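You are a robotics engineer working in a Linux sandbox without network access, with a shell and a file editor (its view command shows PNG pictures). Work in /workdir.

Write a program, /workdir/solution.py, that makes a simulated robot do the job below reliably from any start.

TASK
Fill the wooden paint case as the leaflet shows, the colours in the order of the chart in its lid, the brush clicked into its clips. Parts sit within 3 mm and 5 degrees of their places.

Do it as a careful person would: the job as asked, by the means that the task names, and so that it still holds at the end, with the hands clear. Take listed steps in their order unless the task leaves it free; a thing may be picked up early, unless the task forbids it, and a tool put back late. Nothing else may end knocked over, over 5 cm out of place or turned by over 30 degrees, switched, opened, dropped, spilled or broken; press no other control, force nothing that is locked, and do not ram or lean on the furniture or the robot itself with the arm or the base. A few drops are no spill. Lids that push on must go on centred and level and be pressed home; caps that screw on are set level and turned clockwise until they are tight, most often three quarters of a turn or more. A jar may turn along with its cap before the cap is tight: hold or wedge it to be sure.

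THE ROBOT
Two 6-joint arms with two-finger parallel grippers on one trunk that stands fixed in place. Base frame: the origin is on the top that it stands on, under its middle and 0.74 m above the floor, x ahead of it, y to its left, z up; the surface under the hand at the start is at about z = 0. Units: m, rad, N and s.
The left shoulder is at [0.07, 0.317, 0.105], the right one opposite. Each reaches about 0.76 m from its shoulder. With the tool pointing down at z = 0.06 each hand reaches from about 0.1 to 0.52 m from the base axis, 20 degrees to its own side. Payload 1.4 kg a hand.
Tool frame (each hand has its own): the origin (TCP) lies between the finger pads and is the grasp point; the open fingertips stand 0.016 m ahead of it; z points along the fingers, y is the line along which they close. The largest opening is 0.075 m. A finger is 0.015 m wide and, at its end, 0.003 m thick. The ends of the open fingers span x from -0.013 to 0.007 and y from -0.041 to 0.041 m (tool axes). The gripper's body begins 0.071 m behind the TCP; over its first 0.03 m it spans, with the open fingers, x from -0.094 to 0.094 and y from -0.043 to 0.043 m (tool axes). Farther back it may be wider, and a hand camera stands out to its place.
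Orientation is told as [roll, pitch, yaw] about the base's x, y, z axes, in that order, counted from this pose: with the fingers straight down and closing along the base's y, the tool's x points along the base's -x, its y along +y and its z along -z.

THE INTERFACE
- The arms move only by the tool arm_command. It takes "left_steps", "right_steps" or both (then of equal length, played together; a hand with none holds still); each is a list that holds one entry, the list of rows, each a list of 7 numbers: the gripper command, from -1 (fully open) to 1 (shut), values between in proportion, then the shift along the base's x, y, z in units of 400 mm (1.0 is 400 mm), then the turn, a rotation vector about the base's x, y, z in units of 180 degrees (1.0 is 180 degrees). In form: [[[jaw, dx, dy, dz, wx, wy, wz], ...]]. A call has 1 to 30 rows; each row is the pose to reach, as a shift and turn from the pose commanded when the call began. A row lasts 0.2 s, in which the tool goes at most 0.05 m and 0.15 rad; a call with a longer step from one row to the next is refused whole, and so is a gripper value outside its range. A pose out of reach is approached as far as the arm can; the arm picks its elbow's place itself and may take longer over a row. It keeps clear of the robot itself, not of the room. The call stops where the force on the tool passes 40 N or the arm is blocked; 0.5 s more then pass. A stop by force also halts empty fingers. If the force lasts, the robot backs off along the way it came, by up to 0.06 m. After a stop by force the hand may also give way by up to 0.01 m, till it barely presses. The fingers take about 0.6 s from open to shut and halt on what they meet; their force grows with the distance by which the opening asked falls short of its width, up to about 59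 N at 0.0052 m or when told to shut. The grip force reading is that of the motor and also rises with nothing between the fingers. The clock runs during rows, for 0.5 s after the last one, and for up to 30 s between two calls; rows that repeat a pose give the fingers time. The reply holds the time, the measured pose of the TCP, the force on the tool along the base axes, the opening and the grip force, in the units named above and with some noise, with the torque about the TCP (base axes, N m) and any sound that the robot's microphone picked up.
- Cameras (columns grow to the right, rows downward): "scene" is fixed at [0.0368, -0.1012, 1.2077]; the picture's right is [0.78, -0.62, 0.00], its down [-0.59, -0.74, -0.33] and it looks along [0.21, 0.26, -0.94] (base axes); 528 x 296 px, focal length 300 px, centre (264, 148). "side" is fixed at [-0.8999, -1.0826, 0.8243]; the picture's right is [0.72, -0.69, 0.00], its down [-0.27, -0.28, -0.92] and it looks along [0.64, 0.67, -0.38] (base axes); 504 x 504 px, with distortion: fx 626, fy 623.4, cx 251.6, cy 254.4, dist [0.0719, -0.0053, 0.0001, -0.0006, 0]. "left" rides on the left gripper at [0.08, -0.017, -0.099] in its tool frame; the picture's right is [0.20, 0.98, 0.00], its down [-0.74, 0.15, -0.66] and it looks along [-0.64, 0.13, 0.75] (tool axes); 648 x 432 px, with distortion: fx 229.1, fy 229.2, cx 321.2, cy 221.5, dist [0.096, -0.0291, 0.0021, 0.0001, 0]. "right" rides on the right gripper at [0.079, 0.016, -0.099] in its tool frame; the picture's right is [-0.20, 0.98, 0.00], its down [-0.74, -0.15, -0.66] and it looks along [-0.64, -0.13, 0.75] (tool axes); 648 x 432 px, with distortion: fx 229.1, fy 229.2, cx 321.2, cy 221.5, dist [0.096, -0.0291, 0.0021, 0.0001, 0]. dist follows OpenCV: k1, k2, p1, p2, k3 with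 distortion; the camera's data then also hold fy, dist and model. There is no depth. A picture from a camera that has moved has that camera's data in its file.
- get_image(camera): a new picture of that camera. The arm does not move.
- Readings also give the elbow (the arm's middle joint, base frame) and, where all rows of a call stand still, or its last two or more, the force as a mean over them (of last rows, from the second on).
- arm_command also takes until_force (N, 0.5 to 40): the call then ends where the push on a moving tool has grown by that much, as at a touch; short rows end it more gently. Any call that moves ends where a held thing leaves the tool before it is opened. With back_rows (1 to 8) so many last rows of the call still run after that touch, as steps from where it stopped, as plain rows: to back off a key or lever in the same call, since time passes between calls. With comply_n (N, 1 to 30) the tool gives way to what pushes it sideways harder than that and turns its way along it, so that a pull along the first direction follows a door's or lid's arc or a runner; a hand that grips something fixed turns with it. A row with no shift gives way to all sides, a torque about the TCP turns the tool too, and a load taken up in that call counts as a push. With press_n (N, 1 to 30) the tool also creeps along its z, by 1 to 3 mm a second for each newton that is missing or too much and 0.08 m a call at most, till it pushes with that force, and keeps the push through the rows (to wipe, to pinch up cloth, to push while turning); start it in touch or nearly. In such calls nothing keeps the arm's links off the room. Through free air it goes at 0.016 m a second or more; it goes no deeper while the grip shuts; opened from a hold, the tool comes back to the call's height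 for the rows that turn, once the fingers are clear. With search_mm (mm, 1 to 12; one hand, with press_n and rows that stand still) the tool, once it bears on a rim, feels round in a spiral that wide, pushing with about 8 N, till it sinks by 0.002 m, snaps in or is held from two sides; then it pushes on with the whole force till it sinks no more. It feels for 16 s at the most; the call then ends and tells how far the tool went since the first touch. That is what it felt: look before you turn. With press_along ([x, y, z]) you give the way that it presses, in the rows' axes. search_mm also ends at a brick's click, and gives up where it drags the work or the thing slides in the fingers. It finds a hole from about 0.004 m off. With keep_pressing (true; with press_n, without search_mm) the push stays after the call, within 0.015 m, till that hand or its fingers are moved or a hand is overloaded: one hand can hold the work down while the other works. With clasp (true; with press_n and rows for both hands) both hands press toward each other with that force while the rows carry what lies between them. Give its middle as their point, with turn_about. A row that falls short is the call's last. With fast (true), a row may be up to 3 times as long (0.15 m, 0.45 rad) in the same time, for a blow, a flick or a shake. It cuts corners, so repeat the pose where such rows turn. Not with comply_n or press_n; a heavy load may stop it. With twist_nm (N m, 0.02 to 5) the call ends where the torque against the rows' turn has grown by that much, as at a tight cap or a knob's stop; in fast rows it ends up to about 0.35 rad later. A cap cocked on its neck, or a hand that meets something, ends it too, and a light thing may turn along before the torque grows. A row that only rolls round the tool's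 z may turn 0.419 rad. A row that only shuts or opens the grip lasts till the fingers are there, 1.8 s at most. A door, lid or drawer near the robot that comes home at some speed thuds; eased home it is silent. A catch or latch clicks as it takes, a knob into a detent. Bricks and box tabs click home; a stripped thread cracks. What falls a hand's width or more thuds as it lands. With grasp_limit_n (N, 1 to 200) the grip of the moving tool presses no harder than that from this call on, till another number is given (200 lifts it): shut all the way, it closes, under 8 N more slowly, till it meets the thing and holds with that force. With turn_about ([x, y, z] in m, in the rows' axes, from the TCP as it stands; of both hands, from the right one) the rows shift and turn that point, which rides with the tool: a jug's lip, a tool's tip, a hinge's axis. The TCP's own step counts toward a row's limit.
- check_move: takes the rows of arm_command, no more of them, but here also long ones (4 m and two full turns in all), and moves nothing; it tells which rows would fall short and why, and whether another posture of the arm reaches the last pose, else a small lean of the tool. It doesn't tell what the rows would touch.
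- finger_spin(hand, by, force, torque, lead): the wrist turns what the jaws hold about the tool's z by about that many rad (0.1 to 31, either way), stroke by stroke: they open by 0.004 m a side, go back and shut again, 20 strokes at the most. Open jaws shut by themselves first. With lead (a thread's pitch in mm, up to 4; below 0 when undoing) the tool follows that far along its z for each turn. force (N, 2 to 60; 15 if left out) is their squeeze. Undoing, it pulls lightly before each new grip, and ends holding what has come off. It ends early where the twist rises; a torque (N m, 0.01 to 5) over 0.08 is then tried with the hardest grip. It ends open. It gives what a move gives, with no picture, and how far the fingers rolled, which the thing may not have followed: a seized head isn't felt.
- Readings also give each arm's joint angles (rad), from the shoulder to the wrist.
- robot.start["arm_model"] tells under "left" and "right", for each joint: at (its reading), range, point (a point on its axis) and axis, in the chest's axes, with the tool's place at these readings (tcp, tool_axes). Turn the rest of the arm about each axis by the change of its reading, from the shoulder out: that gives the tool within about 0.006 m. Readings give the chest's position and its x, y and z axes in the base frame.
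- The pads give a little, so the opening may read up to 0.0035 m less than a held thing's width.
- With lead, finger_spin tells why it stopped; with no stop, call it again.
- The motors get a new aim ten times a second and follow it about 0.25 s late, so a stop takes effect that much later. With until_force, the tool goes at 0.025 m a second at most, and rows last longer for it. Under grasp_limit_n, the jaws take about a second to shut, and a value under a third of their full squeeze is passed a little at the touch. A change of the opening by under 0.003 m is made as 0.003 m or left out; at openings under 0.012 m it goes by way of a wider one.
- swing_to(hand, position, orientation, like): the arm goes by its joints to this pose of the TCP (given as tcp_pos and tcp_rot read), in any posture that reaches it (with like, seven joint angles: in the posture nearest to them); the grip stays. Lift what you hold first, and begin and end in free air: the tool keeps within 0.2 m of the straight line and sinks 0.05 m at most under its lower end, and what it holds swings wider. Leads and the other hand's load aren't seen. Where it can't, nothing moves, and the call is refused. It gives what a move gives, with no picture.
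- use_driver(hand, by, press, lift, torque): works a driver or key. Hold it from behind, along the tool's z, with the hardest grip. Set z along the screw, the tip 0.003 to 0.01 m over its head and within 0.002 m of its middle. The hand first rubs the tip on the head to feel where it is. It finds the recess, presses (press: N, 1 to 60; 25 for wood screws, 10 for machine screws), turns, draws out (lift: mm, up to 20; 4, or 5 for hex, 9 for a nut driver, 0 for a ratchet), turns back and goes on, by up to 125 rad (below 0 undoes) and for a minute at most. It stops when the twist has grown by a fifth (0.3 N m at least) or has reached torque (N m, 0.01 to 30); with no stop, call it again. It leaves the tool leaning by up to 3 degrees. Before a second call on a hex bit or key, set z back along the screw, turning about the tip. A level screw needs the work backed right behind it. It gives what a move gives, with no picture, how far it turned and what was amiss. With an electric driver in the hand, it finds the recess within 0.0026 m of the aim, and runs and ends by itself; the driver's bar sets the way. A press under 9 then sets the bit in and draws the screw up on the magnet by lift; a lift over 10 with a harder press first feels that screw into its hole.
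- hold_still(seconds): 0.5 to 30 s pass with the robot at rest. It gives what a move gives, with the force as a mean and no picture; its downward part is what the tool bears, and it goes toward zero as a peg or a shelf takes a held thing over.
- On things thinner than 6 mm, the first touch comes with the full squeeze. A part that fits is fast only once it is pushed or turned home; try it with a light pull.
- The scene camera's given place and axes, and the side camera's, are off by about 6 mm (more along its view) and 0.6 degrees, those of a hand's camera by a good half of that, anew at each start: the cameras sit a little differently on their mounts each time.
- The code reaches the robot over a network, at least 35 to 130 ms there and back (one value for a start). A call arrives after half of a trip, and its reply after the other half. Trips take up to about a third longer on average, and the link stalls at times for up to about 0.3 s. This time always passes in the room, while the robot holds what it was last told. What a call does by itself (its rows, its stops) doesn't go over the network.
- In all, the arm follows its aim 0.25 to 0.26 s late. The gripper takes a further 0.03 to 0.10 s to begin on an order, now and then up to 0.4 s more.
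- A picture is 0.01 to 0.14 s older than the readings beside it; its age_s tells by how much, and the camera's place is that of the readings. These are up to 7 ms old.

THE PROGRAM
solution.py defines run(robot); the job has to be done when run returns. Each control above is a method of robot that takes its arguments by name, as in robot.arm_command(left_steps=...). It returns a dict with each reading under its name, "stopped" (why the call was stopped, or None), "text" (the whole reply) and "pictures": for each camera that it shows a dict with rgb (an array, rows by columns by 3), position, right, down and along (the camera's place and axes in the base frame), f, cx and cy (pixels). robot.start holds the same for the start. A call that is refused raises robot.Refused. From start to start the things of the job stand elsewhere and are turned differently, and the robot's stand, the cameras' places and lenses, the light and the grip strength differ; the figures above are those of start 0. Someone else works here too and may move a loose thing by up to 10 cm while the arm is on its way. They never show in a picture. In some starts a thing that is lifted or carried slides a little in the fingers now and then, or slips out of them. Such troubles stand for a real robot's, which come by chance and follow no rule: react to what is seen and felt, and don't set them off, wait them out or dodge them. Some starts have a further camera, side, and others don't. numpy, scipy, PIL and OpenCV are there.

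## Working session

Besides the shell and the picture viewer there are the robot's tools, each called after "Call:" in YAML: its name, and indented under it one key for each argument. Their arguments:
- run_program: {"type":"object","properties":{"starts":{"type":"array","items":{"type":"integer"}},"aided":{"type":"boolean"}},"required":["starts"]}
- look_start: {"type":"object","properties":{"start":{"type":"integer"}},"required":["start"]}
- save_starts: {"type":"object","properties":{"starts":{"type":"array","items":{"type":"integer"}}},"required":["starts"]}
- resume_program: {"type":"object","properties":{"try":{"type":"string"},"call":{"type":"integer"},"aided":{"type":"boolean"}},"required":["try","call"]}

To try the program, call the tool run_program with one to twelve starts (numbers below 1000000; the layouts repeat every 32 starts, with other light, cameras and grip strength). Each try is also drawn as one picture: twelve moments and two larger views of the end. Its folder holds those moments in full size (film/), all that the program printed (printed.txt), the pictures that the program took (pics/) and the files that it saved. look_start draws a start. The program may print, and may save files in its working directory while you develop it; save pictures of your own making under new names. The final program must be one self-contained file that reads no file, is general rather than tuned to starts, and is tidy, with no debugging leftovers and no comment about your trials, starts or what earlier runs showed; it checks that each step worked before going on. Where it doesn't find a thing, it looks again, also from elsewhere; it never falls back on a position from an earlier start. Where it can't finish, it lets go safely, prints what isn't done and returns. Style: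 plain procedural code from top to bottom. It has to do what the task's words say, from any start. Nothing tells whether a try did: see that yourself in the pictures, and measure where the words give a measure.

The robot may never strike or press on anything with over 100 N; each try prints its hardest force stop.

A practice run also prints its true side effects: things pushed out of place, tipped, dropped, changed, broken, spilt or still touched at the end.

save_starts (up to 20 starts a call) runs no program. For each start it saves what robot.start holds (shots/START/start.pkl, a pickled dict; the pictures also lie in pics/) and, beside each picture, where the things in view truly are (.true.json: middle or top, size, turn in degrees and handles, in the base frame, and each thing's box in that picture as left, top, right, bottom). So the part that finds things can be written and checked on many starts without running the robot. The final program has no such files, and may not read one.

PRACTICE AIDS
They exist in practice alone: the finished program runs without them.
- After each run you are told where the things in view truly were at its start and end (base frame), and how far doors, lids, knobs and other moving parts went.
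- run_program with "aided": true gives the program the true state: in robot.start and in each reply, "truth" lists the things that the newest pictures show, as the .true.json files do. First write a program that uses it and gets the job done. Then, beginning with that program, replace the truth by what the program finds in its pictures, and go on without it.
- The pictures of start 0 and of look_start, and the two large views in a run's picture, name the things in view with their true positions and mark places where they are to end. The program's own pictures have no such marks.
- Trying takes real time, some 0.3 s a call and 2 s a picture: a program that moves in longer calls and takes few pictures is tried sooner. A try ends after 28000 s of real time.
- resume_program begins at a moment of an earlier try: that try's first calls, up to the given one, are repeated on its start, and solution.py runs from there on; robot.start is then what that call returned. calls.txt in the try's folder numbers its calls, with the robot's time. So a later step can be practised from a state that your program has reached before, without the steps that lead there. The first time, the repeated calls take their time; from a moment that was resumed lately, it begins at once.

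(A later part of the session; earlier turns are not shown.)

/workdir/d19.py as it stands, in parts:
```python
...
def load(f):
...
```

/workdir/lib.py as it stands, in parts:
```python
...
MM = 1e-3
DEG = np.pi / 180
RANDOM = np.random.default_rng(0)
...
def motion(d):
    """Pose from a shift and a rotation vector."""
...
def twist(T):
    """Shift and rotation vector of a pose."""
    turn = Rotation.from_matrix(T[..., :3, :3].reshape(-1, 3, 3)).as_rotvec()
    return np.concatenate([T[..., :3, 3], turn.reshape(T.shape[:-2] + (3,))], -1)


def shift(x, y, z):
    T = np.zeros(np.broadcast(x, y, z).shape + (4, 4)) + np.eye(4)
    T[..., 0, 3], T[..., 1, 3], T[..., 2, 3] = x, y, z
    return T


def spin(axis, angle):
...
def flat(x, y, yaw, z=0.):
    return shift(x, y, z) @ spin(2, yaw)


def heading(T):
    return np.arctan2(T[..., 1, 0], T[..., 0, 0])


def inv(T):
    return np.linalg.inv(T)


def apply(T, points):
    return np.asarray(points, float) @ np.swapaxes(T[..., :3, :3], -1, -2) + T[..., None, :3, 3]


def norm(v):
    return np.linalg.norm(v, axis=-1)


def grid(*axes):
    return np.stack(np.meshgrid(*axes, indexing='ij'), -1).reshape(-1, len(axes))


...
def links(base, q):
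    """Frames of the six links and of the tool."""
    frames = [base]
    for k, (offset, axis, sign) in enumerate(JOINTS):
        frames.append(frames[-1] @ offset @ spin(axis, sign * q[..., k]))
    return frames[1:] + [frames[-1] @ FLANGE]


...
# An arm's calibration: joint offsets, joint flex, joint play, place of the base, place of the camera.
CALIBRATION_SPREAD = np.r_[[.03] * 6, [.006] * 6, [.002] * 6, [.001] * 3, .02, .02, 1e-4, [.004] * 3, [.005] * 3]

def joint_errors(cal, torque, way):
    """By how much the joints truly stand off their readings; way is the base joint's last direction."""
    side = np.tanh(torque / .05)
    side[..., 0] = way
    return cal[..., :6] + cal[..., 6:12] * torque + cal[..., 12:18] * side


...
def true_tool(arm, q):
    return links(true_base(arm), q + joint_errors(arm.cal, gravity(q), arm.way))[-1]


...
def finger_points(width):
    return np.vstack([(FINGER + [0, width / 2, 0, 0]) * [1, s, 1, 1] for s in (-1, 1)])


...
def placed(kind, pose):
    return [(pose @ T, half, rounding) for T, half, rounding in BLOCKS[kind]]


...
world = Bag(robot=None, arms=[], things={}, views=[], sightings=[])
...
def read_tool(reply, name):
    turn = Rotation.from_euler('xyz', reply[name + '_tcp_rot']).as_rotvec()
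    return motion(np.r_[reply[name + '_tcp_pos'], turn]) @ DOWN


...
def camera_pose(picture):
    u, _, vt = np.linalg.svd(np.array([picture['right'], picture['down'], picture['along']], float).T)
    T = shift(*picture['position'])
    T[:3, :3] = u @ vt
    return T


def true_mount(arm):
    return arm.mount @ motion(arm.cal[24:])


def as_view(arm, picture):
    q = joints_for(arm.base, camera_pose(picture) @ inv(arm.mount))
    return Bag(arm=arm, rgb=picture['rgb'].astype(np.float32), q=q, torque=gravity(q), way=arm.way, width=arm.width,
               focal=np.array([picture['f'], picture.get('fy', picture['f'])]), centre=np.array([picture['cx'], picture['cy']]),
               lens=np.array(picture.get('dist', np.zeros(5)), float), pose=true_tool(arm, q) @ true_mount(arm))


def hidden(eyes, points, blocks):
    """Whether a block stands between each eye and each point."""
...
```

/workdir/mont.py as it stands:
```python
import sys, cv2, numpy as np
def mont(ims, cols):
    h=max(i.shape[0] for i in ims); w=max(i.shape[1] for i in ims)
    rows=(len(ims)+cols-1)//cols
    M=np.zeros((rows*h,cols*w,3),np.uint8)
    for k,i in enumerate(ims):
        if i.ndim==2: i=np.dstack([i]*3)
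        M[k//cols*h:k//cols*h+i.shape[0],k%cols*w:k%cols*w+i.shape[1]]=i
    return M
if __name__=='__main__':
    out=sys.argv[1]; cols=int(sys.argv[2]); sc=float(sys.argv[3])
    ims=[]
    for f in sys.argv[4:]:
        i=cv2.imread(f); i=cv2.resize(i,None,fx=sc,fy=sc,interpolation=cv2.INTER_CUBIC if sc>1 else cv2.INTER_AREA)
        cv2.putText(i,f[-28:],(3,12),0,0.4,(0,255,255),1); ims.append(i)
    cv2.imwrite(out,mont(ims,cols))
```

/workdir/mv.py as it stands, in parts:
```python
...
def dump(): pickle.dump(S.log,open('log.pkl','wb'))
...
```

View /workdir/v/a.png

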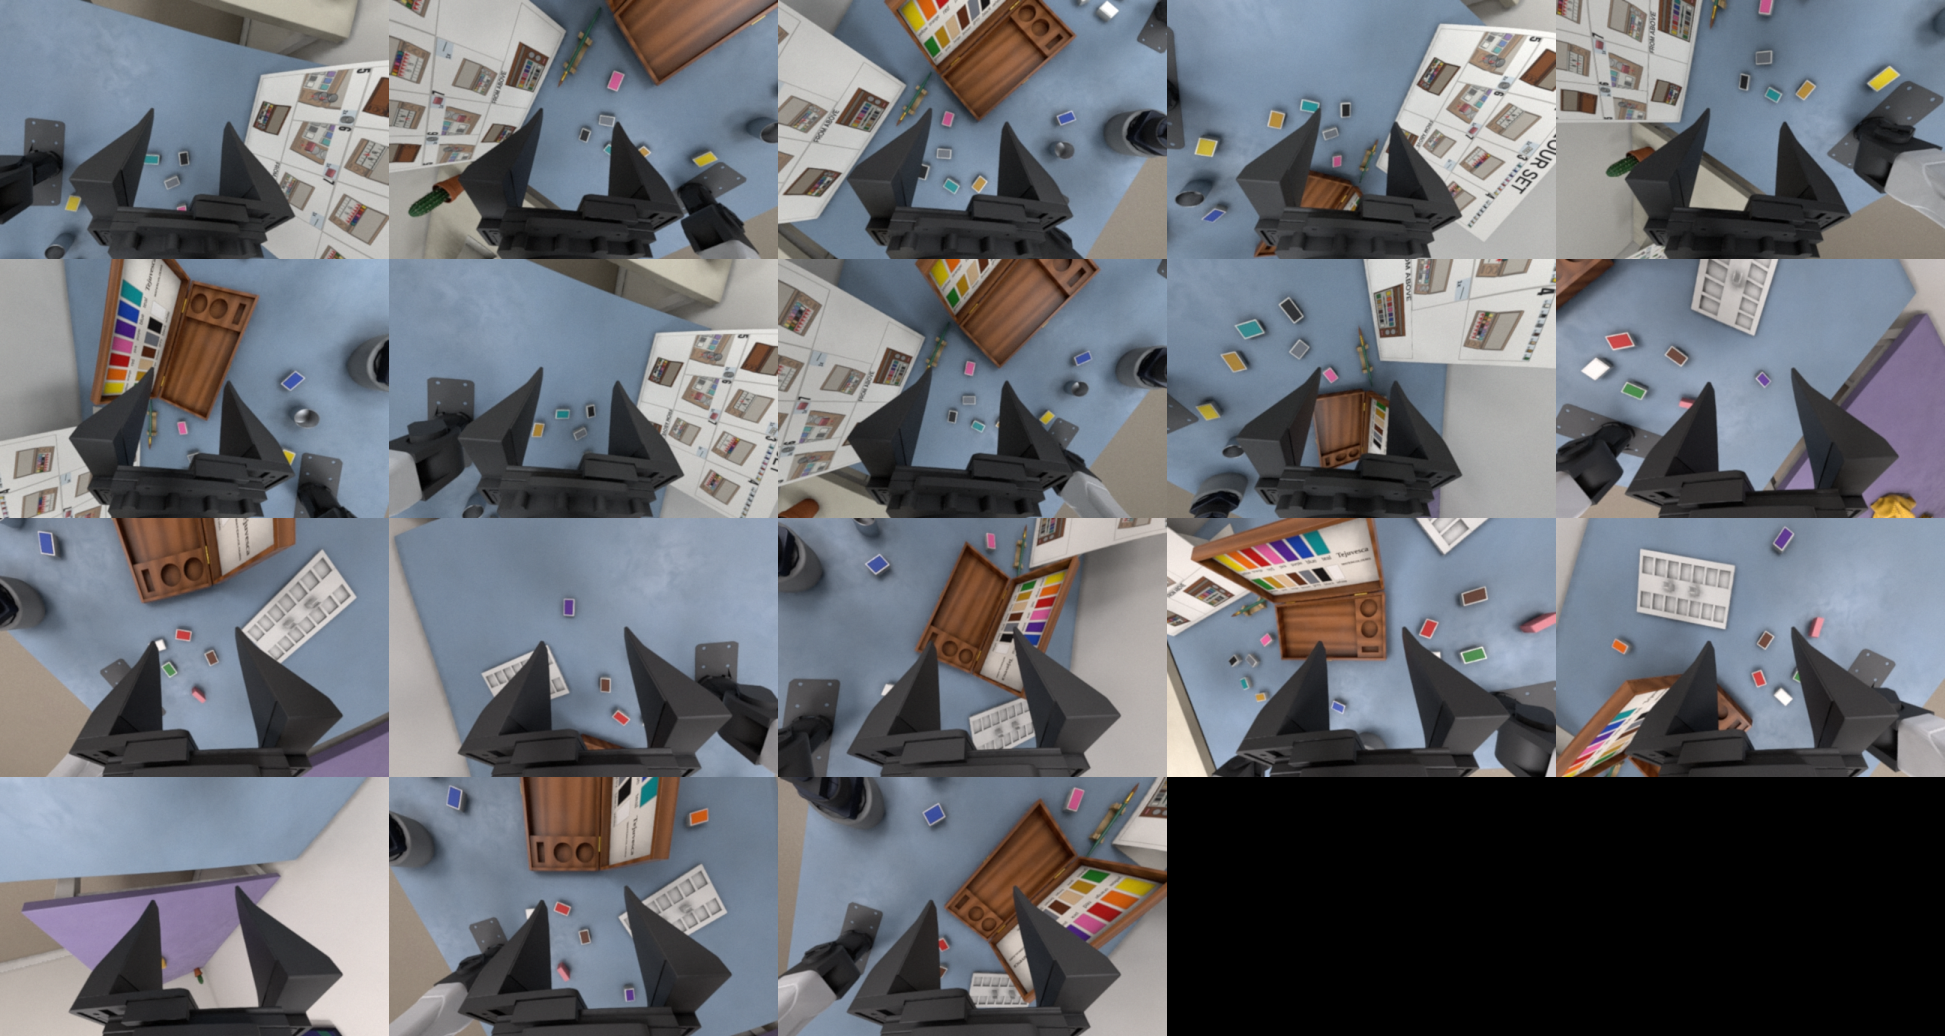

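```bash
cd /workdir; cat > src/f_fit.py <<'E'

# ---------------------------------------------------------------- edges of the things (mm)
# A row holds a point, the edge's direction, the outward direction, and the contrast:
# 1 if the inner side is the brighter, -1 if the darker, 0 if that varies.

def line(a, b, outward, contrast, step=3):
    a, b = np.array(a, float), np.array(b, float)
    length = norm(b - a)
    points = a + np.linspace(1.5, length - 1.5, max(3, int(length / step)))[:, None] * (b - a) / length
    return np.c_[points * MM, np.tile(np.r_[(b - a) / length, outward, contrast], (len(points), 1))]


def rectangle(x, y, half_x, half_y, z, contrast, step=3):
    return np.vstack([edge for s in (-1, 1) for edge in (
        line([x - half_x, y + s * half_y, z], [x + half_x, y + s * half_y, z], [0, s, 0], contrast, step),
        line([x + s * half_x, y - half_y, z], [x + s * half_x, y + half_y, z], [s, 0, 0], contrast, step))])


def circle(x, y, radius, z, contrast, count=32):
    a = np.arange(count) * 2 * np.pi / count
    c, s, zero = np.cos(a), np.sin(a), 0 * a
    return np.c_[np.c_[x + radius * c, y + radius * s, z + zero] * MM, -s, c, zero, c, s, zero, contrast + zero]


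def moved_edges(T, edges):
    return np.c_[apply(T, edges[:, :3]), edges[:, 3:6] @ T[:3, :3].T, edges[:, 6:9] @ T[:3, :3].T, edges[:, 9]]


WELLS = [(30 * k - 90, y) for y in (38, -38) for k in range(7)]
PAINT = rectangle(0, 0, 10, 16, 16, -1)
EDGES = {
    'case': np.vstack([rectangle(0, 0, 148, 76, 26, 0, 7), rectangle(0, 0, 142, 70, 26, -1, 7),
                       line([78, -70, 20], [78, 70, 20], [-1, 0, 0], 1, 6), rectangle(110, -50, 20.6, 7.6, 20, -1, 5),
                       circle(110, 46, 20.6, 20, -1, 20), circle(110, -2, 20.6, 20, -1, 20)]),
    'insert': np.vstack([rectangle(0, 0, 109.4, 69.4, 10, 1, 6)]
                        + [rectangle(x, y, 12.45, 18.4, 10, -1, 6) for x, y in WELLS]),
    'pan': np.vstack([PAINT, rectangle(0, 0, 12, 18, 16, 1)]),
}


def finger_edges(width):
    edges = []
    for s in (-1, 1):
        def at(x, y, z):
            return [x, s * (width / 2 / MM + y), z]
        knee = at(7.41, 7.07, -12.25)
        edges += [line(at(7.15, 2.41, 15.1), knee, [0, s, 0], -1, 2), line(knee, at(7.83, 17.36, -37.97), [0, s, 0], -1, 2),
                  line(at(-9.5, 0, 10.57), at(-27.5, 0, -13.84), [0, -s, 0], -1, 2),
                  line(at(7.23, -1.1, 14.22), at(7.23, 2.7, 14.22), [0, 0, 1], -1)]
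    return np.vstack(edges)


# ---------------------------------------------------------------- fitting a thing's edges to a picture

def pixels(view, P):
    """Pixels of points that are given in the camera's frame."""
    z = np.maximum(P[..., 2], 1e-4)
    x, y = P[..., 0] / z, P[..., 1] / z
    r = np.minimum(x * x + y * y, 3.)
    k1, k2, p1, p2, _ = view.lens
    gain = 1 + r * (k1 + k2 * r)
    return np.stack([x * gain + 2 * p1 * x * y + p2 * (r + 2 * x * x),
                     y * gain + 2 * p2 * x * y + p1 * (r + 2 * y * y)], -1) * view.focal + view.centre


def project(view, points):
    return pixels(view, apply(inv(view.pose), points))


def on_level(view, uv, z):
    """Where the rays of these pixels meet the height z, and how steeply."""
    rays = cv2.undistortPoints(((np.reshape(uv, (-1, 1, 2)) - view.centre) / view.focal), np.eye(3), view.lens)[:, 0]
    rays = np.c_[rays, np.ones(len(rays))] @ view.pose[:3, :3].T
    return view.pose[:3, 3] + rays * (z - view.pose[2, 3]) / np.minimum(rays[:, 2:], -1e-3), -rays[:, 2] / norm(rays)


def sample(image, uv, border=cv2.BORDER_REPLICATE):
    rows = np.clip(uv, -99, 9999).reshape(-1, uv.shape[-2], 2).astype(np.float32)
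    return cv2.remap(image, rows, None, cv2.INTER_LINEAR, borderMode=border).reshape(uv.shape[:-1] + image.shape[2:])


def open_area(view):
    """Mask of the picture without the hand itself."""
    mask = np.pad(np.ones(np.array(view.rgb.shape[:2]) - 8, np.uint8), 4)
    if view.arm:
        points = finger_points(view.width)[:, :3].reshape(2, -1, 8, 3)
        parts = [finger[k:k + 2].reshape(-1, 3) for finger in points for k in range(len(finger) - 1)]
        for part in parts + [grid([-.096, .003], np.linspace(-.05, .05, 5), [-.057, -.085])]:
            hull = cv2.convexHull(np.int32(np.round(pixels(view, apply(inv(true_mount(view.arm)), part)))))
            cv2.fillConvexPoly(mask, hull, 0)
        mask = cv2.erode(mask, np.ones((5, 5), np.uint8))
    return mask


def in_sight(view, points, blocks=(), slack=.0012):
    shrunk = [(pose, half - slack - .15 * np.array([r, r, 0]), r) for pose, half, r in blocks]
    seen = sample(view.mask, project(view, points), cv2.BORDER_CONSTANT) > 0
    return seen & (apply(inv(view.pose), points)[:, 2] > .03) & ~hidden(view.pose[None, :3, 3], points, shrunk)[0]


def edge_profiles(view, T, edges, reach):
    """Edge strength across each edge point, and how the point moves across with the pose T (in the camera's frame)."""
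    E = moved_edges(T, edges)
    uv = pixels(view, E[:, :3])
    along = pixels(view, E[:, :3] + E[:, 3:6] * 1e-4) - uv
    along /= norm(along)[:, None] + 1e-12
    across = along[:, ::-1] * [1, -1]
    across *= np.where(((pixels(view, E[:, :3] + E[:, 6:9] * 1e-4) - uv) * across).sum(1) < 0, -1, 1)[:, None]
    slope = ((pixels(view, apply(T @ motion(np.eye(6) * 1e-5), edges[:, :3])) - uv) * across).sum(2).T / 1e-5
    offsets = np.arange(-reach - 1, reach + 1.1, .5)
    strip = sum(sample(view.rgb, (uv + k * along)[:, None] + offsets[:, None] * across[:, None]) for k in (-1, 0, 1)) / 3
    step = strip[:, :-4] - strip[:, 4:]
    strength = np.where(edges[:, 9:] == 0, norm(step) / 1.7, step.mean(2) * edges[:, 9:])
    return offsets[2:-2], strength, slope


def fit_edges(view, T, edges, spread):
    """Fit a pose in the camera's frame that is known to within spread (a 6 x 6 root of its covariance).

    Returns the pose, the share of the edge points that were found, and the picture's evidence:
    rows and residuals that weigh a small change of the pose.
    """
    guess = T
    slope = edge_profiles(view, T, edges, 1)[2]
    reach = int(np.clip(2.5 * np.percentile(norm(slope @ spread), 90), 3, 40))
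    offsets, strength, slope = edge_profiles(view, T, edges, reach)
    best, scale = np.zeros(6), 1.
    for _ in range(1 + int(np.log2(reach / 2))):
        width = 1 + 2 * int(reach * scale / 6)
        smooth = cv2.dilate(np.sqrt(np.clip(strength, 3, 40)).astype(np.float32), np.ones((1, width), np.uint8))
        tries = np.vstack([best, best + scale * RANDOM.normal(size=(1200, 6))])
        index = np.clip(np.round((tries @ (slope @ spread).T + reach) * 2).astype(int), 0, len(offsets) - 1)
        best = tries[(smooth[np.arange(len(edges)), index].mean(1) - .03 * (tries ** 2).sum(1)).argmax()]
        scale /= 2
    T = T @ motion(spread @ best)
    to_prior = np.linalg.inv(spread)
    for reach in (3, 2.5, 2, 1.5, 1.5):
        offsets, strength, slope = edge_profiles(view, T, edges, reach + .5)
        peaks = (strength[:, 1:-1] >= strength[:, :-2]) & (strength[:, 1:-1] > strength[:, 2:])
        k = (peaks * np.minimum(strength[:, 1:-1], 40) * np.exp(-(offsets[1:-1] / reach) ** 2)).argmax(1)
        a, b, c = (strength[np.arange(len(k)), k + j] for j in range(3))
        miss = offsets[k + 1] + .25 * np.clip((a - c) / np.minimum(a - 2 * b + c, -1e-6), -1, 1)
        found = peaks[np.arange(len(k)), k] & (b > 4)
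        weight = found * np.minimum(b / 15, 1) / (1 + (miss / (.45 * reach)) ** 2) ** 2
        weight *= min(1, 6 / np.sqrt(len(edges))) / .4 ** 2
        rows = np.c_[slope, edges[:, 9]]
        info = rows.T @ (rows * weight[:, None]) + np.diag([0] * 6 + [1 / .3 ** 2])
        pull = rows.T @ (weight * miss)
        info, pull = info[:6, :6] - np.outer(info[6, :6], info[6, :6]) / info[6, 6], pull[:6] - info[6, :6] * pull[6] / info[6, 6]
        change = np.linalg.solve(info + to_prior.T @ to_prior, pull - to_prior.T @ to_prior @ twist(inv(guess) @ T))
        T = T @ motion(change)
    root = np.linalg.cholesky(info + np.eye(6)).T
    return Bag(pose=T, support=(found & (np.abs(miss) < 1.2)).mean(), root=root,
               residual=np.linalg.solve(root.T, pull - info @ change))


def adjoint(T):
    """Carries a small motion of the frame T over to the frame that T is given in."""
    A = np.zeros(T.shape[:-2] + (6, 6))
    A[..., :3, :3] = A[..., 3:, 3:] = T[..., :3, :3]
    A[..., :3, 3:] = np.cross(T[..., :3, 3, None], T[..., :3, :3], axis=-2)
    return A


def spread_of(sideways, upward, tilt, turn):
    return np.diag([sideways * MM, sideways * MM, upward * MM, tilt * DEG, tilt * DEG, turn * DEG])


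# ---------------------------------------------------------------- calibration

def calibrate(rounds=3):
    """Adjust the arms' calibration, the cameras' poses and the things' poses to all sightings together."""
    views, sightings = world.views, world.sightings
    bodies = list({id(s.body): s.body for s in sightings if s.body}.values())
    place = {id(x): 60 + 6 * k for k, x in enumerate(views + bodies)}
    for _ in range(rounds):
        spread = np.concatenate([CALIBRATION_SPREAD] * 2 + [VIEW_SPREAD] * len(views) + [BODY_SPREAD] * len(bodies))
        state = np.concatenate([a.cal for a in world.arms] + [v.slip for v in views] + [b.error for b in bodies])
        info, pull = np.diag(spread ** -2.), -state / spread ** 2
        slopes = pose_views()
        for s in sightings:
            view, arm = s.view, s.view.arm
            first = 30 * world.arms.index(arm)
            columns = np.arange(first, first + 30)
            if s.body:
                seen = inv(view.pose) @ s.body.pose
                slope = np.hstack([-adjoint(inv(seen)) @ slopes[id(view)], np.eye(6)])
                columns = np.r_[columns, place[id(view)] + np.arange(6), place[id(s.body)] + np.arange(6)]
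            else:
                seen = inv(true_mount(arm))
                slope = np.c_[np.zeros((6, 24)), -adjoint(inv(seen))]
            s.miss = s.residual - s.root @ twist(inv(s.pose) @ seen)
            slope = s.root @ slope / (1 + s.miss @ s.miss / world.leniency) ** .75
            info[np.ix_(columns, columns)] += slope.T @ slope
            pull[columns] += slope.T @ s.miss / (1 + s.miss @ s.miss / world.leniency) ** .75
        change = np.linalg.solve(info * spread * spread[:, None], pull * spread) * spread
        for k, arm in enumerate(world.arms):
            arm.cal = arm.cal + change[30 * k:30 * k + 30]
        for view in views:
            view.slip = view.slip + change[place[id(view)]:][:6]
        for body in bodies:
            step = change[place[id(body)]:][:6]
            body.pose, body.error = body.pose @ motion(step), body.error + step * (BODY_SPREAD < .01)
        world.leniency = max(12, world.leniency / 3)
    pose_views()


VIEW_SPREAD = np.array([.0004] * 3 + [.0015] * 3)
BODY_SPREAD = np.array([1, 1, .0001, .001, .001, 10])


def pose_views():
    """Bring the views' poses up to date; returns how each changes with its arm's calibration and its own slip."""
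    slopes = {}
    for arm in world.arms:
        views = [v for v in world.views if v.arm is arm]
        if views:
            q, torque, way, slip = (np.array([getattr(v, key) for v in views]) for key in ('q', 'torque', 'way', 'slip'))
            poses = np.array([links(arm.base @ motion(cal[18:24]), q + joint_errors(cal, torque, way))[-1]
                              @ motion(slip) @ arm.mount @ motion(cal[24:])
                              for cal in arm.cal + np.vstack([np.zeros(30), np.eye(30) * 1e-6])])
            change = twist(inv(poses[0]) @ poses[1:]) / 1e-6
            for k, view in enumerate(views):
                view.pose = poses[0, k]
                slopes[id(view)] = np.c_[change[:, k].T, adjoint(inv(true_mount(arm)))]
    return slopes


def paint_patches(view):
    """Plain patches of the size of a pan's paint: their rough poses and colours."""
    smooth = cv2.GaussianBlur(np.sqrt(view.rgb + 10) * 2, (0, 0), .8)
    ripple = np.sqrt((cv2.Sobel(smooth, cv2.CV_32F, 1, 0) ** 2 + cv2.Sobel(smooth, cv2.CV_32F, 0, 1) ** 2).sum(2))
    patches = []
    for limit in (3, 5, 8, 13):
        count, labels, stats, _ = cv2.connectedComponentsWithStats(np.uint8(ripple < limit), connectivity=4)
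        for k in np.flatnonzero((stats[:, 4] > 20) & (stats[:, 4] < 9000)):
            x, y, w, h, _ = stats[k]
            inside = labels[y:y + h, x:x + w] == k
            grown = cv2.dilate(np.pad(np.uint8(inside), 2), np.ones((3, 3), np.uint8))
            outline = max(cv2.findContours(grown, cv2.RETR_EXTERNAL, cv2.CHAIN_APPROX_NONE)[0], key=len)[:, 0] + [x - 2, y - 2]
            points, steep = on_level(view, outline, .016)
            points = np.float32(points[:, :2] / MM)
            centre, (a, b), angle = cv2.minAreaRect(points)
            short, long = sorted((a, b))
            pose = flat(centre[0] * MM, centre[1] * MM, (angle + 90 * (a > b)) * DEG)
            if (steep.min() > .4 and 12 < short < 28 and max(23, 1.2 * short) < long < 42
                    and cv2.contourArea(points) > .78 * a * b and view.mask[y:y + h, x:x + w][inside].all()
                    and all(norm((pose - p.pose)[:2, 3]) > .012 for p in patches)):
                patches.append(Bag(pose=pose, colour=np.median(view.rgb[y:y + h, x:x + w][inside], 0)))
    return patches

E
python3 - <<'E'
s=open('src/e_view.py').read()
s=s.replace("""    return Bag(arm=arm, rgb""","""    view = Bag(arm=arm, slip=np.zeros(6), rgb""").replace("pose=true_tool(arm, q) @ true_mount(arm))\n","pose=true_tool(arm, q) @ true_mount(arm))\n    view.mask = open_area(view)\n    return view\n")
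open('src/e_view.py','w').write(s)
E
cat src/[a-f]_*.py > lib.py
cat > p0.py <<'E'
from lib import *
import lib,pickle,json,glob,time
from mont import mont
np.set_printoptions(precision=2,suppress=True,linewidth=170)
COL='yellow orange red pink purple blue teal green gold beige brown grey black white'.split()
def truth(s):
    d={}
    for f in glob.glob(f'shots/{s%32}/pics/*.true.json'):
        for t in json.load(open(f))['things']: d[t['name']]=flat(*t['centre'][:2],t['yaw']*DEG)
    return d
def setup(st):
    world.arms=[];world.views=[];world.sightings=[];world.leniency=3e4
    for name,side in(('left',1),('right',-1)):
        mount=inv(read_tool(st,name))@camera_pose(st['pictures'][name])
        world.arms.append(Bag(name=name,side=side,base=shift(.06,.3*side,0),mount=mount,cal=np.zeros(30),way=0,q=np.zeros(6),width=.075,held=None))
def loadlog(f):
    st,log,r=pickle.load(open(f,'rb'));setup(st);V=[]
    for h,p,way,aim,q,tr in log:
        a=world.arms[h=='right'];a.way=way;V.append(as_view(a,p))
    return st,V
def u8(a):return np.ascontiguousarray(a[...,::-1].clip(0,255).astype(np.uint8))
def tablecol(v):
    L=np.log(v.rgb[::4,::4]+5);m=(L[...,2]-L[...,0]>.08)&(np.abs(L[...,1]-(L[...,0]+L[...,2])/2)<.1)&(L[...,1]>4.1)&(v.mask[::4,::4]>0)
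    return np.median(v.rgb[::4,::4][m],0),m.mean()
E
cat > p1.py <<'E'
from p0 import *
data=[]
for s in(0,9,13,29,31):
    st,V=loadlog(f'runs/007_start{s}/log.pkl');tr=truth(s);t0=time.time();world.views=V
    B={c:Bag(pose=tr[c+' paint pan'].copy(),error=np.zeros(6)) for c in COL};n=0
    for v in V:
        a=v.arm;f=fit_edges(v,inv(true_mount(a)),finger_edges(v.width),np.diag([.003]*3+[.004]*3));v.fs=f.support
        if f.support>.6:f.view=v;f.body=None;world.sightings.append(f)
    calibrate(3);world.leniency=3e4
    for v in V:
        v.mask=open_area(v)
        for p in paint_patches(v):
            f=fit_edges(v,inv(v.pose)@p.pose,EDGES['pan'],spread_of(2,6,3,6));n+=1
            d=[norm((B[c].pose-p.pose)[:2,3])+.03*abs(np.sin(heading(p.pose)-heading(B[c].pose))) for c in COL];c=COL[np.argmin(d)]
            if min(d)<.045 and f.support>.5:
                if np.cos(heading(p.pose)-heading(B[c].pose))<0:f=fit_edges(v,f.pose@spin(2,np.pi),EDGES['pan'],spread_of(1,6,3,3))
                f.view=v;f.body=B[c];f.c=c;f.col=p.colour;world.sightings.append(f)
    t1=time.time();calibrate(12);S=[f for f in world.sightings if f.body];chi=np.array([f.miss@f.miss for f in S])
    e=np.array([twist(inv(tr[c+' paint pan'])@B[c].pose) for c in COL])
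    print(s,n,len(S),'chi',np.percentile(chi,[50,80,90]),'fing',np.median([v.fs for v in V]),np.median([f.miss@f.miss for f in world.sightings if not f.body]).round(1),'err',np.abs(e[:,:2]).max(1)*1e3,'t',round(t1-t0,1),round(time.time()-t1,1))
    for a in world.arms:print('   ',a.cal[:6]/DEG,a.cal[21:23]/DEG,a.cal[24:27]*1e3,a.cal[27:]/DEG)
    data+=[(s,f.c,f.col,tablecol(f.view)[0],f.support) for f in S if f.miss@f.miss<40]
    pickle.dump([(v.pose,v.slip) for v in V]+[[a.cal for a in world.arms]],open(f'runs/007_start{s}/cal.pkl','wb'))
T=np.array([d[3] for d in data]);print('table',T.mean(0),T.std(0))
for c in COL:
    X=np.array([d[2]*T.mean(0)/d[3] for d in data if d[1]==c]);Y=np.array([d[2] for d in data if d[1]==c]);print(c,len(X),np.median(X,0).round(),X.std(0).round(),np.median(Y,0).round(),Y.std(0).round(),np.median([d[4] for d in data if d[1]==c]).round(2))
E
python3 p1.py
```

```text
Traceback (most recent call last):
  File "/workdir/p1.py", line 5, in <module>
    B={c:Bag(pose=tr[c+' paint pan'].copy(),error=np.zeros(6)) for c in COL};n=0
                  ~~^^^^^^^^^^^^^^^^
KeyError: 'orange paint pan'
```

```bash
cd /workdir; python3 - <<'E'
s=open('p0.py').read()
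s=s.replace("    return d\ndef setup","    if s%32==0:d['orange paint pan']=flat(.489,.111,98*DEG)\n    return d\ndef setup")
open('p0.py','w').write(s)
E
python3 p1.py
```

```text
0 110 51 chi [1.1  2.69 5.52] fing 0.9772727272727273 0.4 err [8.37 8.89 1.91 8.11 3.64 9.33 7.33 2.52 8.58 7.86 3.76 6.48 0.   2.83] t 1.7 0.2
    [-0.78 -0.08 -0.43 -1.93 -2.1  -2.54] [ 0.06 -0.63] [3.96 4.5  1.11] [-0.6   0.29  0.39]
    [-0.91  0.68 -0.87  0.04 -0.68  2.19] [-0.31 -0.62] [ 0.16  0.56 -5.35] [-0.07  0.49  0.07]
9 119 70 chi [1.01 1.75 2.72] fing 0.9886363636363636 0.6 err [1.74 5.77 3.24 4.15 3.84 1.57 2.73 2.4  2.44 0.   3.44 4.47 3.93 2.82] t 1.7 0.2
    [-0.59 -0.01 -2.2  -1.26  0.8  -3.28] [-0.23 -0.88] [ 1.32 -2.35 -3.87] [-0.29  0.02 -0.26]
    [-0.29  0.66 -0.15  0.25  0.04  0.37] [ 0.08 -0.98] [-0.1  -3.45  8.36] [-0.22 -0.1  -0.38]
13 137 73 chi [1.07 1.97 2.96] fing 1.0 0.6 err [ 3.18  9.73  9.39  5.31  8.11  7.35  6.03  8.13  7.63  5.19  7.87  4.41  4.61 12.01] t 1.9 0.2
    [-0.91  0.15  0.02  0.03 -0.43 -0.08] [-0.02 -1.34] [ 1.92 -2.74  0.04] [ 0.01  0.27 -0.25]
    [-0.81 -0.2   0.19  1.41 -1.62 -0.92] [ 0.22 -0.59] [-1.38  1.39 -5.9 ] [0.24 0.02 0.01]
29 120 77 chi [1.73 3.25 4.88] fing 1.0 0.3 err [16.23  6.77  8.89 11.89  9.49  8.54 11.23  4.31 10.6  14.01  6.22 11.09 10.78 11.64] t 1.9 0.2
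    [ 0.66 -0.39 -0.33  1.71 -1.87 -0.06] [ 0.12 -0.71] [-2.67  0.97  3.18] [-0.38  0.27  0.07]
    [ 1.02  0.93 -0.05 -1.4  -1.48 -2.89] [-0.12 -1.43] [0.98 1.16 5.95] [-0.37  0.42  0.23]
31 123 65 chi [1.25 3.19 4.03] fing 1.0 0.3 err [ 9.2   0.91  6.61 15.61  9.64 14.61 11.08  4.21 10.33  3.5   0.   13.36 19.25  8.32] t 1.8 0.2
    [ 1.32  0.39  0.19  2.04 -0.77 -1.84] [ 0.04 -1.21] [ 1.08 -1.58  3.41] [-0.43  0.07 -0.1 ]
    [ 1.6   0.08 -1.12 -2.27 -0.55 -2.24] [ 0.4  -0.83] [-0.32  1.59 -0.8 ] [0.02 0.57 0.2 ]
table [nan nan nan] [nan nan nan]
yellow 23 [nan nan nan] [nan nan nan] [229. 198.  34.] [23. 20. 15.] 1.0
orange 22 [nan nan nan] [nan nan nan] [230. 112.  50.] [20. 12. 14.] 1.0
red 25 [nan nan nan] [nan nan nan] [200.  57.  50.] [18. 10. 10.] 1.0
pink 26 [nan nan nan] [nan nan nan] [223. 102. 154.] [26. 19. 23.] 1.0
purple 22 [nan nan nan] [nan nan nan] [ 94.  58. 138.] [13. 11. 18.] 1.0
blue 25 [nan nan nan] [nan nan nan] [ 58.  80. 156.] [13. 13. 24.] 1.0
teal 22 [nan nan nan] [nan nan nan] [ 50. 137. 138.] [21. 21. 22.] 1.0
green 22 [nan nan nan] [nan nan nan] [ 72. 136.  62.] [11.  9. 11.] 1.0
gold 24 [nan nan nan] [nan nan nan] [180. 136.  56.] [20. 15. 11.] 1.0
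beige 23 [nan nan nan] [nan nan nan] [224. 179. 129.] [21. 20. 19.] 0.97
brown 26 [nan nan nan] [nan nan nan] [105.  71.  59.] [12. 12. 13.] 1.0
grey 31 [nan nan nan] [nan nan nan] [118. 119. 125.] [19. 17. 17.] 1.0
black 24 [nan nan nan] [nan nan nan] [47. 43. 42.] [10. 10. 10.] 1.0
white 20 [nan nan nan] [nan nan nan] [248. 242. 236.] [12. 20. 30.] 0.56
numpy/_core/fromnumeric.py:3860: RuntimeWarning: Mean of empty slice.
  return _methods._mean(a, axis=axis, dtype=dtype,
numpy/_core/_methods.py:136: RuntimeWarning: invalid value encountered in divide
  ret = um.true_divide(
```

```bash
cd /workdir; sed -i 's/\[.001\] \* 3, .02, .02, 1e-4/.001, .001, .003, .02, .02, 1e-4/' src/a_geom.py; cat src/[a-f]_*.py > lib.py
python3 - <<'E'
s=open('p1.py').read()
s=s.replace("    e=np.array([twist(inv(tr[c+' paint pan'])@B[c].pose) for c in COL])","""    ok=[c for c in COL if any(f.c==c for f in S)];A=np.array([tr[c+' paint pan'][:2,3] for c in ok]);Bm=np.array([B[c].pose[:2,3] for c in ok])
    a,b=(A-A.mean(0))@[1,1j],(Bm-Bm.mean(0))@[1,1j];ang=np.angle((b*a.conj()).sum());W=flat(*Bm.mean(0),ang)@shift(*-A.mean(0),0);print('world',twist(W)[:2]*1e3,ang/DEG)
    e=np.array([twist(inv(W@tr[c+' paint pan'])@B[c].pose) for c in ok])""").replace("+[[a.cal for a in world.arms]]","+[W,[a.cal for a in world.arms]]").replace("    for a in world.arms:print","    if 0:print")
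s=s[:s.index("T=np.array([d[3]")]+"pickle.dump(data,open('coldata.pkl','wb'))\n"
open('p1.py','w').write(s)
s=open('p0.py').read()
s+='''def loadcal(s):
    st,V=loadlog(f'runs/007_start{s}/log.pkl');c=pickle.load(open(f'runs/007_start{s}/cal.pkl','rb'))
    for a,x in zip(world.arms,c[-1]):a.cal=x
    for v,(p,sl) in zip(V,c):v.pose=p;v.slip=sl;v.mask=open_area(v)
    return st,V,{k:c[-2]@T for k,T in truth(s).items()}
'''
open('p0.py','w').write(s)
E
python3 p1.py 2>&1 | grep -v -e Warn -e ret; cat > p2.py <<'E'
from p0 import *
import matplotlib
E
cat > p2.py <<'E'
from p0 import *
im=np.zeros((600,1500,3),np.uint8)+255
def dot(c,col,k=0):
    L=np.log(np.array(c)+8);cv2.circle(im,(int(k*750+300+(L[0]-L[2])*330),int(250-(L[1]-(L[0]+L[2])/2)*600)),2,col,-1)
for s in(0,9,13,29,31):
    st,V,tr=loadcal(s);C=tr['wooden paint case'];I=tr['white pan insert'];o=[]
    for v in V:
        def col(P):
            m=in_sight(v,P,placed('case',C));return sample(v.rgb,project(v,P))[m]
        P=grid(np.arange(.1,.45,.02),np.arange(-.5,.6,.02),[0]);P=P[(np.abs(apply(inv(C),P)[:,:2])>[.17,.12]).any(1)];t=col(P)
        if len(t)<30:continue
        m=np.median(t,0);o.append(m)
        for k,g in enumerate((1,np.array([112,137,162])/m)):
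            for c in t[::12]:dot(c*g,(200,100,0),k)
            for c in col(apply(C,grid(np.arange(-.13,.14,.03),[-.05,0,.05],[.009]))):dot(c*g,(0,60,140),k)
            for c in col(apply(I,grid(np.arange(-.09,.1,.03),[-.04,.014,.064],[.01]))):dot(c*g,(0,0,0),k)
    o=np.array(o);print(s,o.min(0),o.max(0),np.ptp(np.log(o[:,0]/o[:,2])).round(2),np.log(o[:,0]/o[:,2]).max().round(2))
for s in range(32):
    d=pickle.load(open(f'shots/{s}/start.pkl','rb'));p=d['pictures']['scene'];v=Bag(rgb=p['rgb'].astype(np.float32),focal=np.array([p['f']]*2),centre=np.array([p['cx'],p['cy']]),lens=np.zeros(5),pose=camera_pose(p))
    m=np.median(sample(v.rgb,project(v,grid(np.arange(.1,.45,.02),np.arange(-.5,.6,.02),[0]))),0);dot(m,(0,0,255))
for k in(0,1):cv2.line(im,(k*750+300,0),(k*750+300,600),(0,200,0));cv2.line(im,(0,250),(1500,250),(0,200,0))
cv2.imwrite('v/a.png',im[100:420])
E
rm -f v/a.png; python3 p2.py
```

```text
world [4.17 2.19] -0.6158193525534029
0 110 51 chi [1.08 2.68 5.51] fing 0.9772727272727273 0.4 err [0.62 5.13 0.75 0.57 0.53 0.25 0.48 1.48 0.31 0.57 0.38 0.96 1.25] t 1.7 0.2
world [ 0.03 -0.47] -0.48770527403300606
9 119 70 chi [1.   1.72 2.75] fing 0.9886363636363636 0.6 err [0.39 0.41 0.26 0.35 0.49 0.46 0.37 0.43 0.74 0.27 0.52 0.32 0.34] t 1.7 0.2
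world [-7.81  0.86] -0.6230146610745702
13 137 73 chi [1.09 1.97 2.94] fing 1.0 0.6 err [0.63 0.75 0.89 0.14 0.8  0.06 0.65 0.15 0.58 0.68 0.15 0.59 0.41 1.41] t 1.7 0.2
world [-3.77 -0.58] 1.356206239429677
29 120 77 chi [1.72 3.24 4.83] fing 1.0 0.3 err [0.29 0.11 0.22 0.27 0.52 0.09 0.45 0.55 0.58 0.23 0.31 0.13 0.53 0.58] t 1.8 0.2
world [-3.02 -3.86] 1.8200307701894722
31 123 65 chi [1.33 3.03 3.97] fing 1.0 0.3 err [0.55 0.59 0.33 0.48 1.02 0.03 0.54 0.44 0.48 0.43 0.19 0.7  0.58] t 1.7 0.2
0 [128.19 143.72 157.22] [158.02 178.87 193.72] 0.03 -0.17
9 [108.59 122.13 139.22] [136.12 151.2  170.24] 0.09 -0.21
13 [102.27 111.38 118.96] [138.18 146.92 153.88] 0.06 -0.1
29 [111.78 121.18 134.37] [139.18 164.16 190.9 ] 0.16 -0.17
31 [131.2  120.93 116.92] [171.38 181.88 193.12] 0.26 0.13
```

View /workdir/v/a.png

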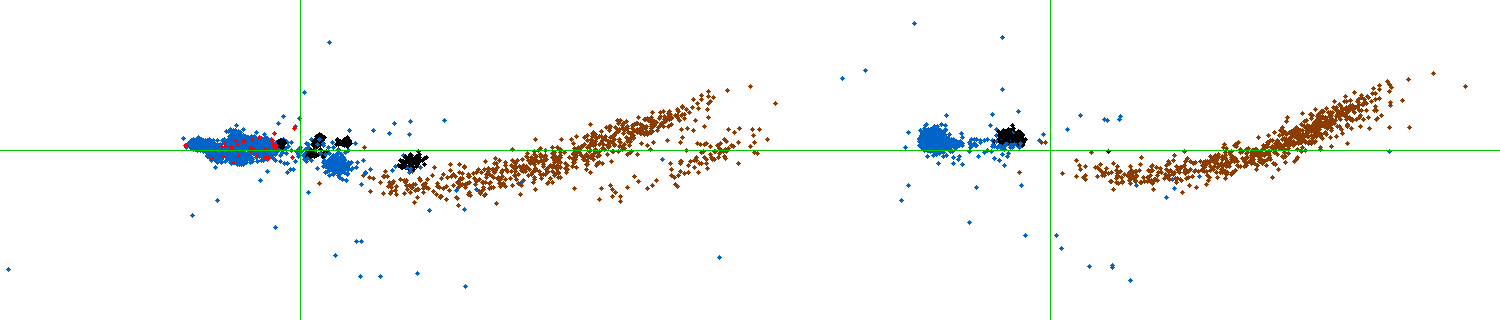

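```bash
cd /workdir
rm -f v/a.png; python3 - <<'E'
from p0 import *
st,V,tr=loadcal(31)
cv2.imwrite('v/a.png',mont([cv2.resize(u8(v.rgb*(.6+.4*v.mask[...,None])),None,fx=.5,fy=.5,interpolation=cv2.INTER_AREA) for v in V],6))
E
```

```text
(no output)
```

View /workdir/v/a.png

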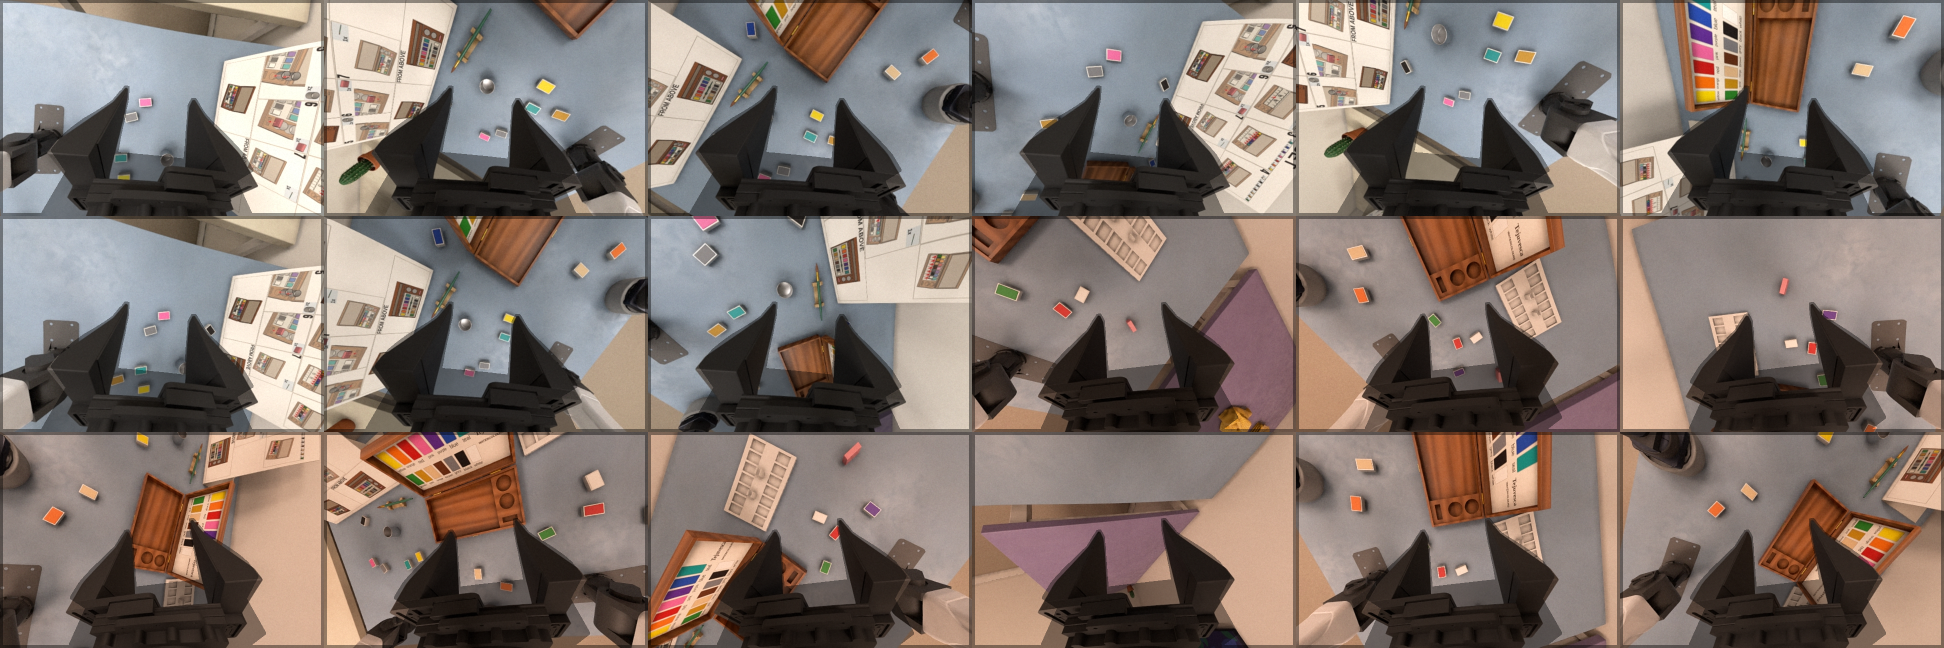

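```bash
cd /workdir; cat >> src/e_view.py <<'E'

UNSEEN, TABLE, PALE, WOOD, PINK, GREEN, OTHER = range(7)


def tints(rgb):
    """Warmth, greenness and brightness on a log scale."""
    L = np.log(rgb + 8)
    return np.stack([L[..., 0] - L[..., 2], L[..., 1] - (L[..., 0] + L[..., 2]) / 2, L[..., 1]], -1)


def sort_colours(view):
    """Label the pixels by their colour, taken relative to the table: the bluest large area."""
    tint = tints(cv2.blur(view.rgb, (2, 2)) / 2 + cv2.blur(view.rgb, (2, 2), anchor=(0, 0)) / 2)
    plain = tint[(view.mask > 0) & (np.abs(tint[..., 1]) < .12) & (tint[..., 2] > 4.3)]
    earlier = [v.table for v in world.views[:12] if v.arm is view.arm]
    view.table = np.median(earlier, 0) if earlier else np.array([-.3, .02, 4.95])
    if len(plain) > 5000:
        table = np.median(plain[np.abs(plain[:, 0] - np.percentile(plain[:, 0], 12)) < .06], 0)
        if len(earlier) < 4 or abs(table[0] - view.table[0]) < .13:
            view.table = table
    warm, green, bright = np.moveaxis(tint - view.table, -1, 0)
    view.labels = np.uint8(np.select(
        [view.mask == 0, (np.abs(warm) < .12) & (np.abs(green) < .07) & (bright > -1.), green > .22 + np.maximum(warm, 0),
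         (warm > .5) & (green < -.17), warm > .48, (warm > .12) & (np.abs(green) < .09) & (bright > -.25)],
        [UNSEEN, TABLE, GREEN, PINK, WOOD, PALE], OTHER))

E
cat src/[a-f]_*.py > lib.py; cat > p3.py <<'E'
from p0 import *
PAL=np.array([[0,0,0],[160,110,60],[255,255,255],[0,80,160],[200,100,255],[0,200,0],[90,90,90]],np.uint8)
ims=[]
for s,ks in((31,(1,8,16)),(13,(2,5,12)),(29,(1,4,7))):
    st,V,tr=loadcal(s);world.views=[]
    for v in V:sort_colours(v);world.views.append(v)
    print(np.array([v.table for v in V]).T[:2])
    for k in ks:ims+=[u8(V[k].rgb)[:260],PAL[V[k].labels][:260]]
ims=[np.vstack(ims[i:i+2]) for i in range(0,len(ims),2)]
cv2.imwrite('v/a.png',mont(ims,3))
E
rm -f v/a.png; python3 p3.py
```

```text
[[-0.11 -0.11 -0.11 -0.12 -0.12 -0.11 -0.11 -0.11 -0.11  0.11  0.12  0.11  0.12  0.11  0.11  0.11  0.12  0.11]
 [-0.    0.    0.   -0.    0.    0.   -0.    0.   -0.   -0.02 -0.02 -0.02 -0.02 -0.02 -0.02 -0.02 -0.02 -0.02]]
[[-0.13 -0.13 -0.13 -0.14 -0.14 -0.13 -0.13 -0.12 -0.13 -0.1  -0.11 -0.1  -0.1  -0.11 -0.1  -0.1  -0.11 -0.11]
 [ 0.01  0.01  0.01  0.01  0.01  0.01  0.01  0.01  0.01  0.01  0.01  0.01  0.01  0.01  0.01  0.01  0.01  0.01]]
[[-0.18 -0.19 -0.19 -0.19 -0.19 -0.19 -0.18 -0.19 -0.18 -0.3  -0.31 -0.3  -0.31 -0.31 -0.31 -0.31 -0.31 -0.32]
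 [-0.01 -0.01 -0.01 -0.01 -0.01 -0.01 -0.01 -0.01 -0.01  0.01  0.01  0.01  0.01  0.01  0.01  0.01  0.01  0.01]]
```

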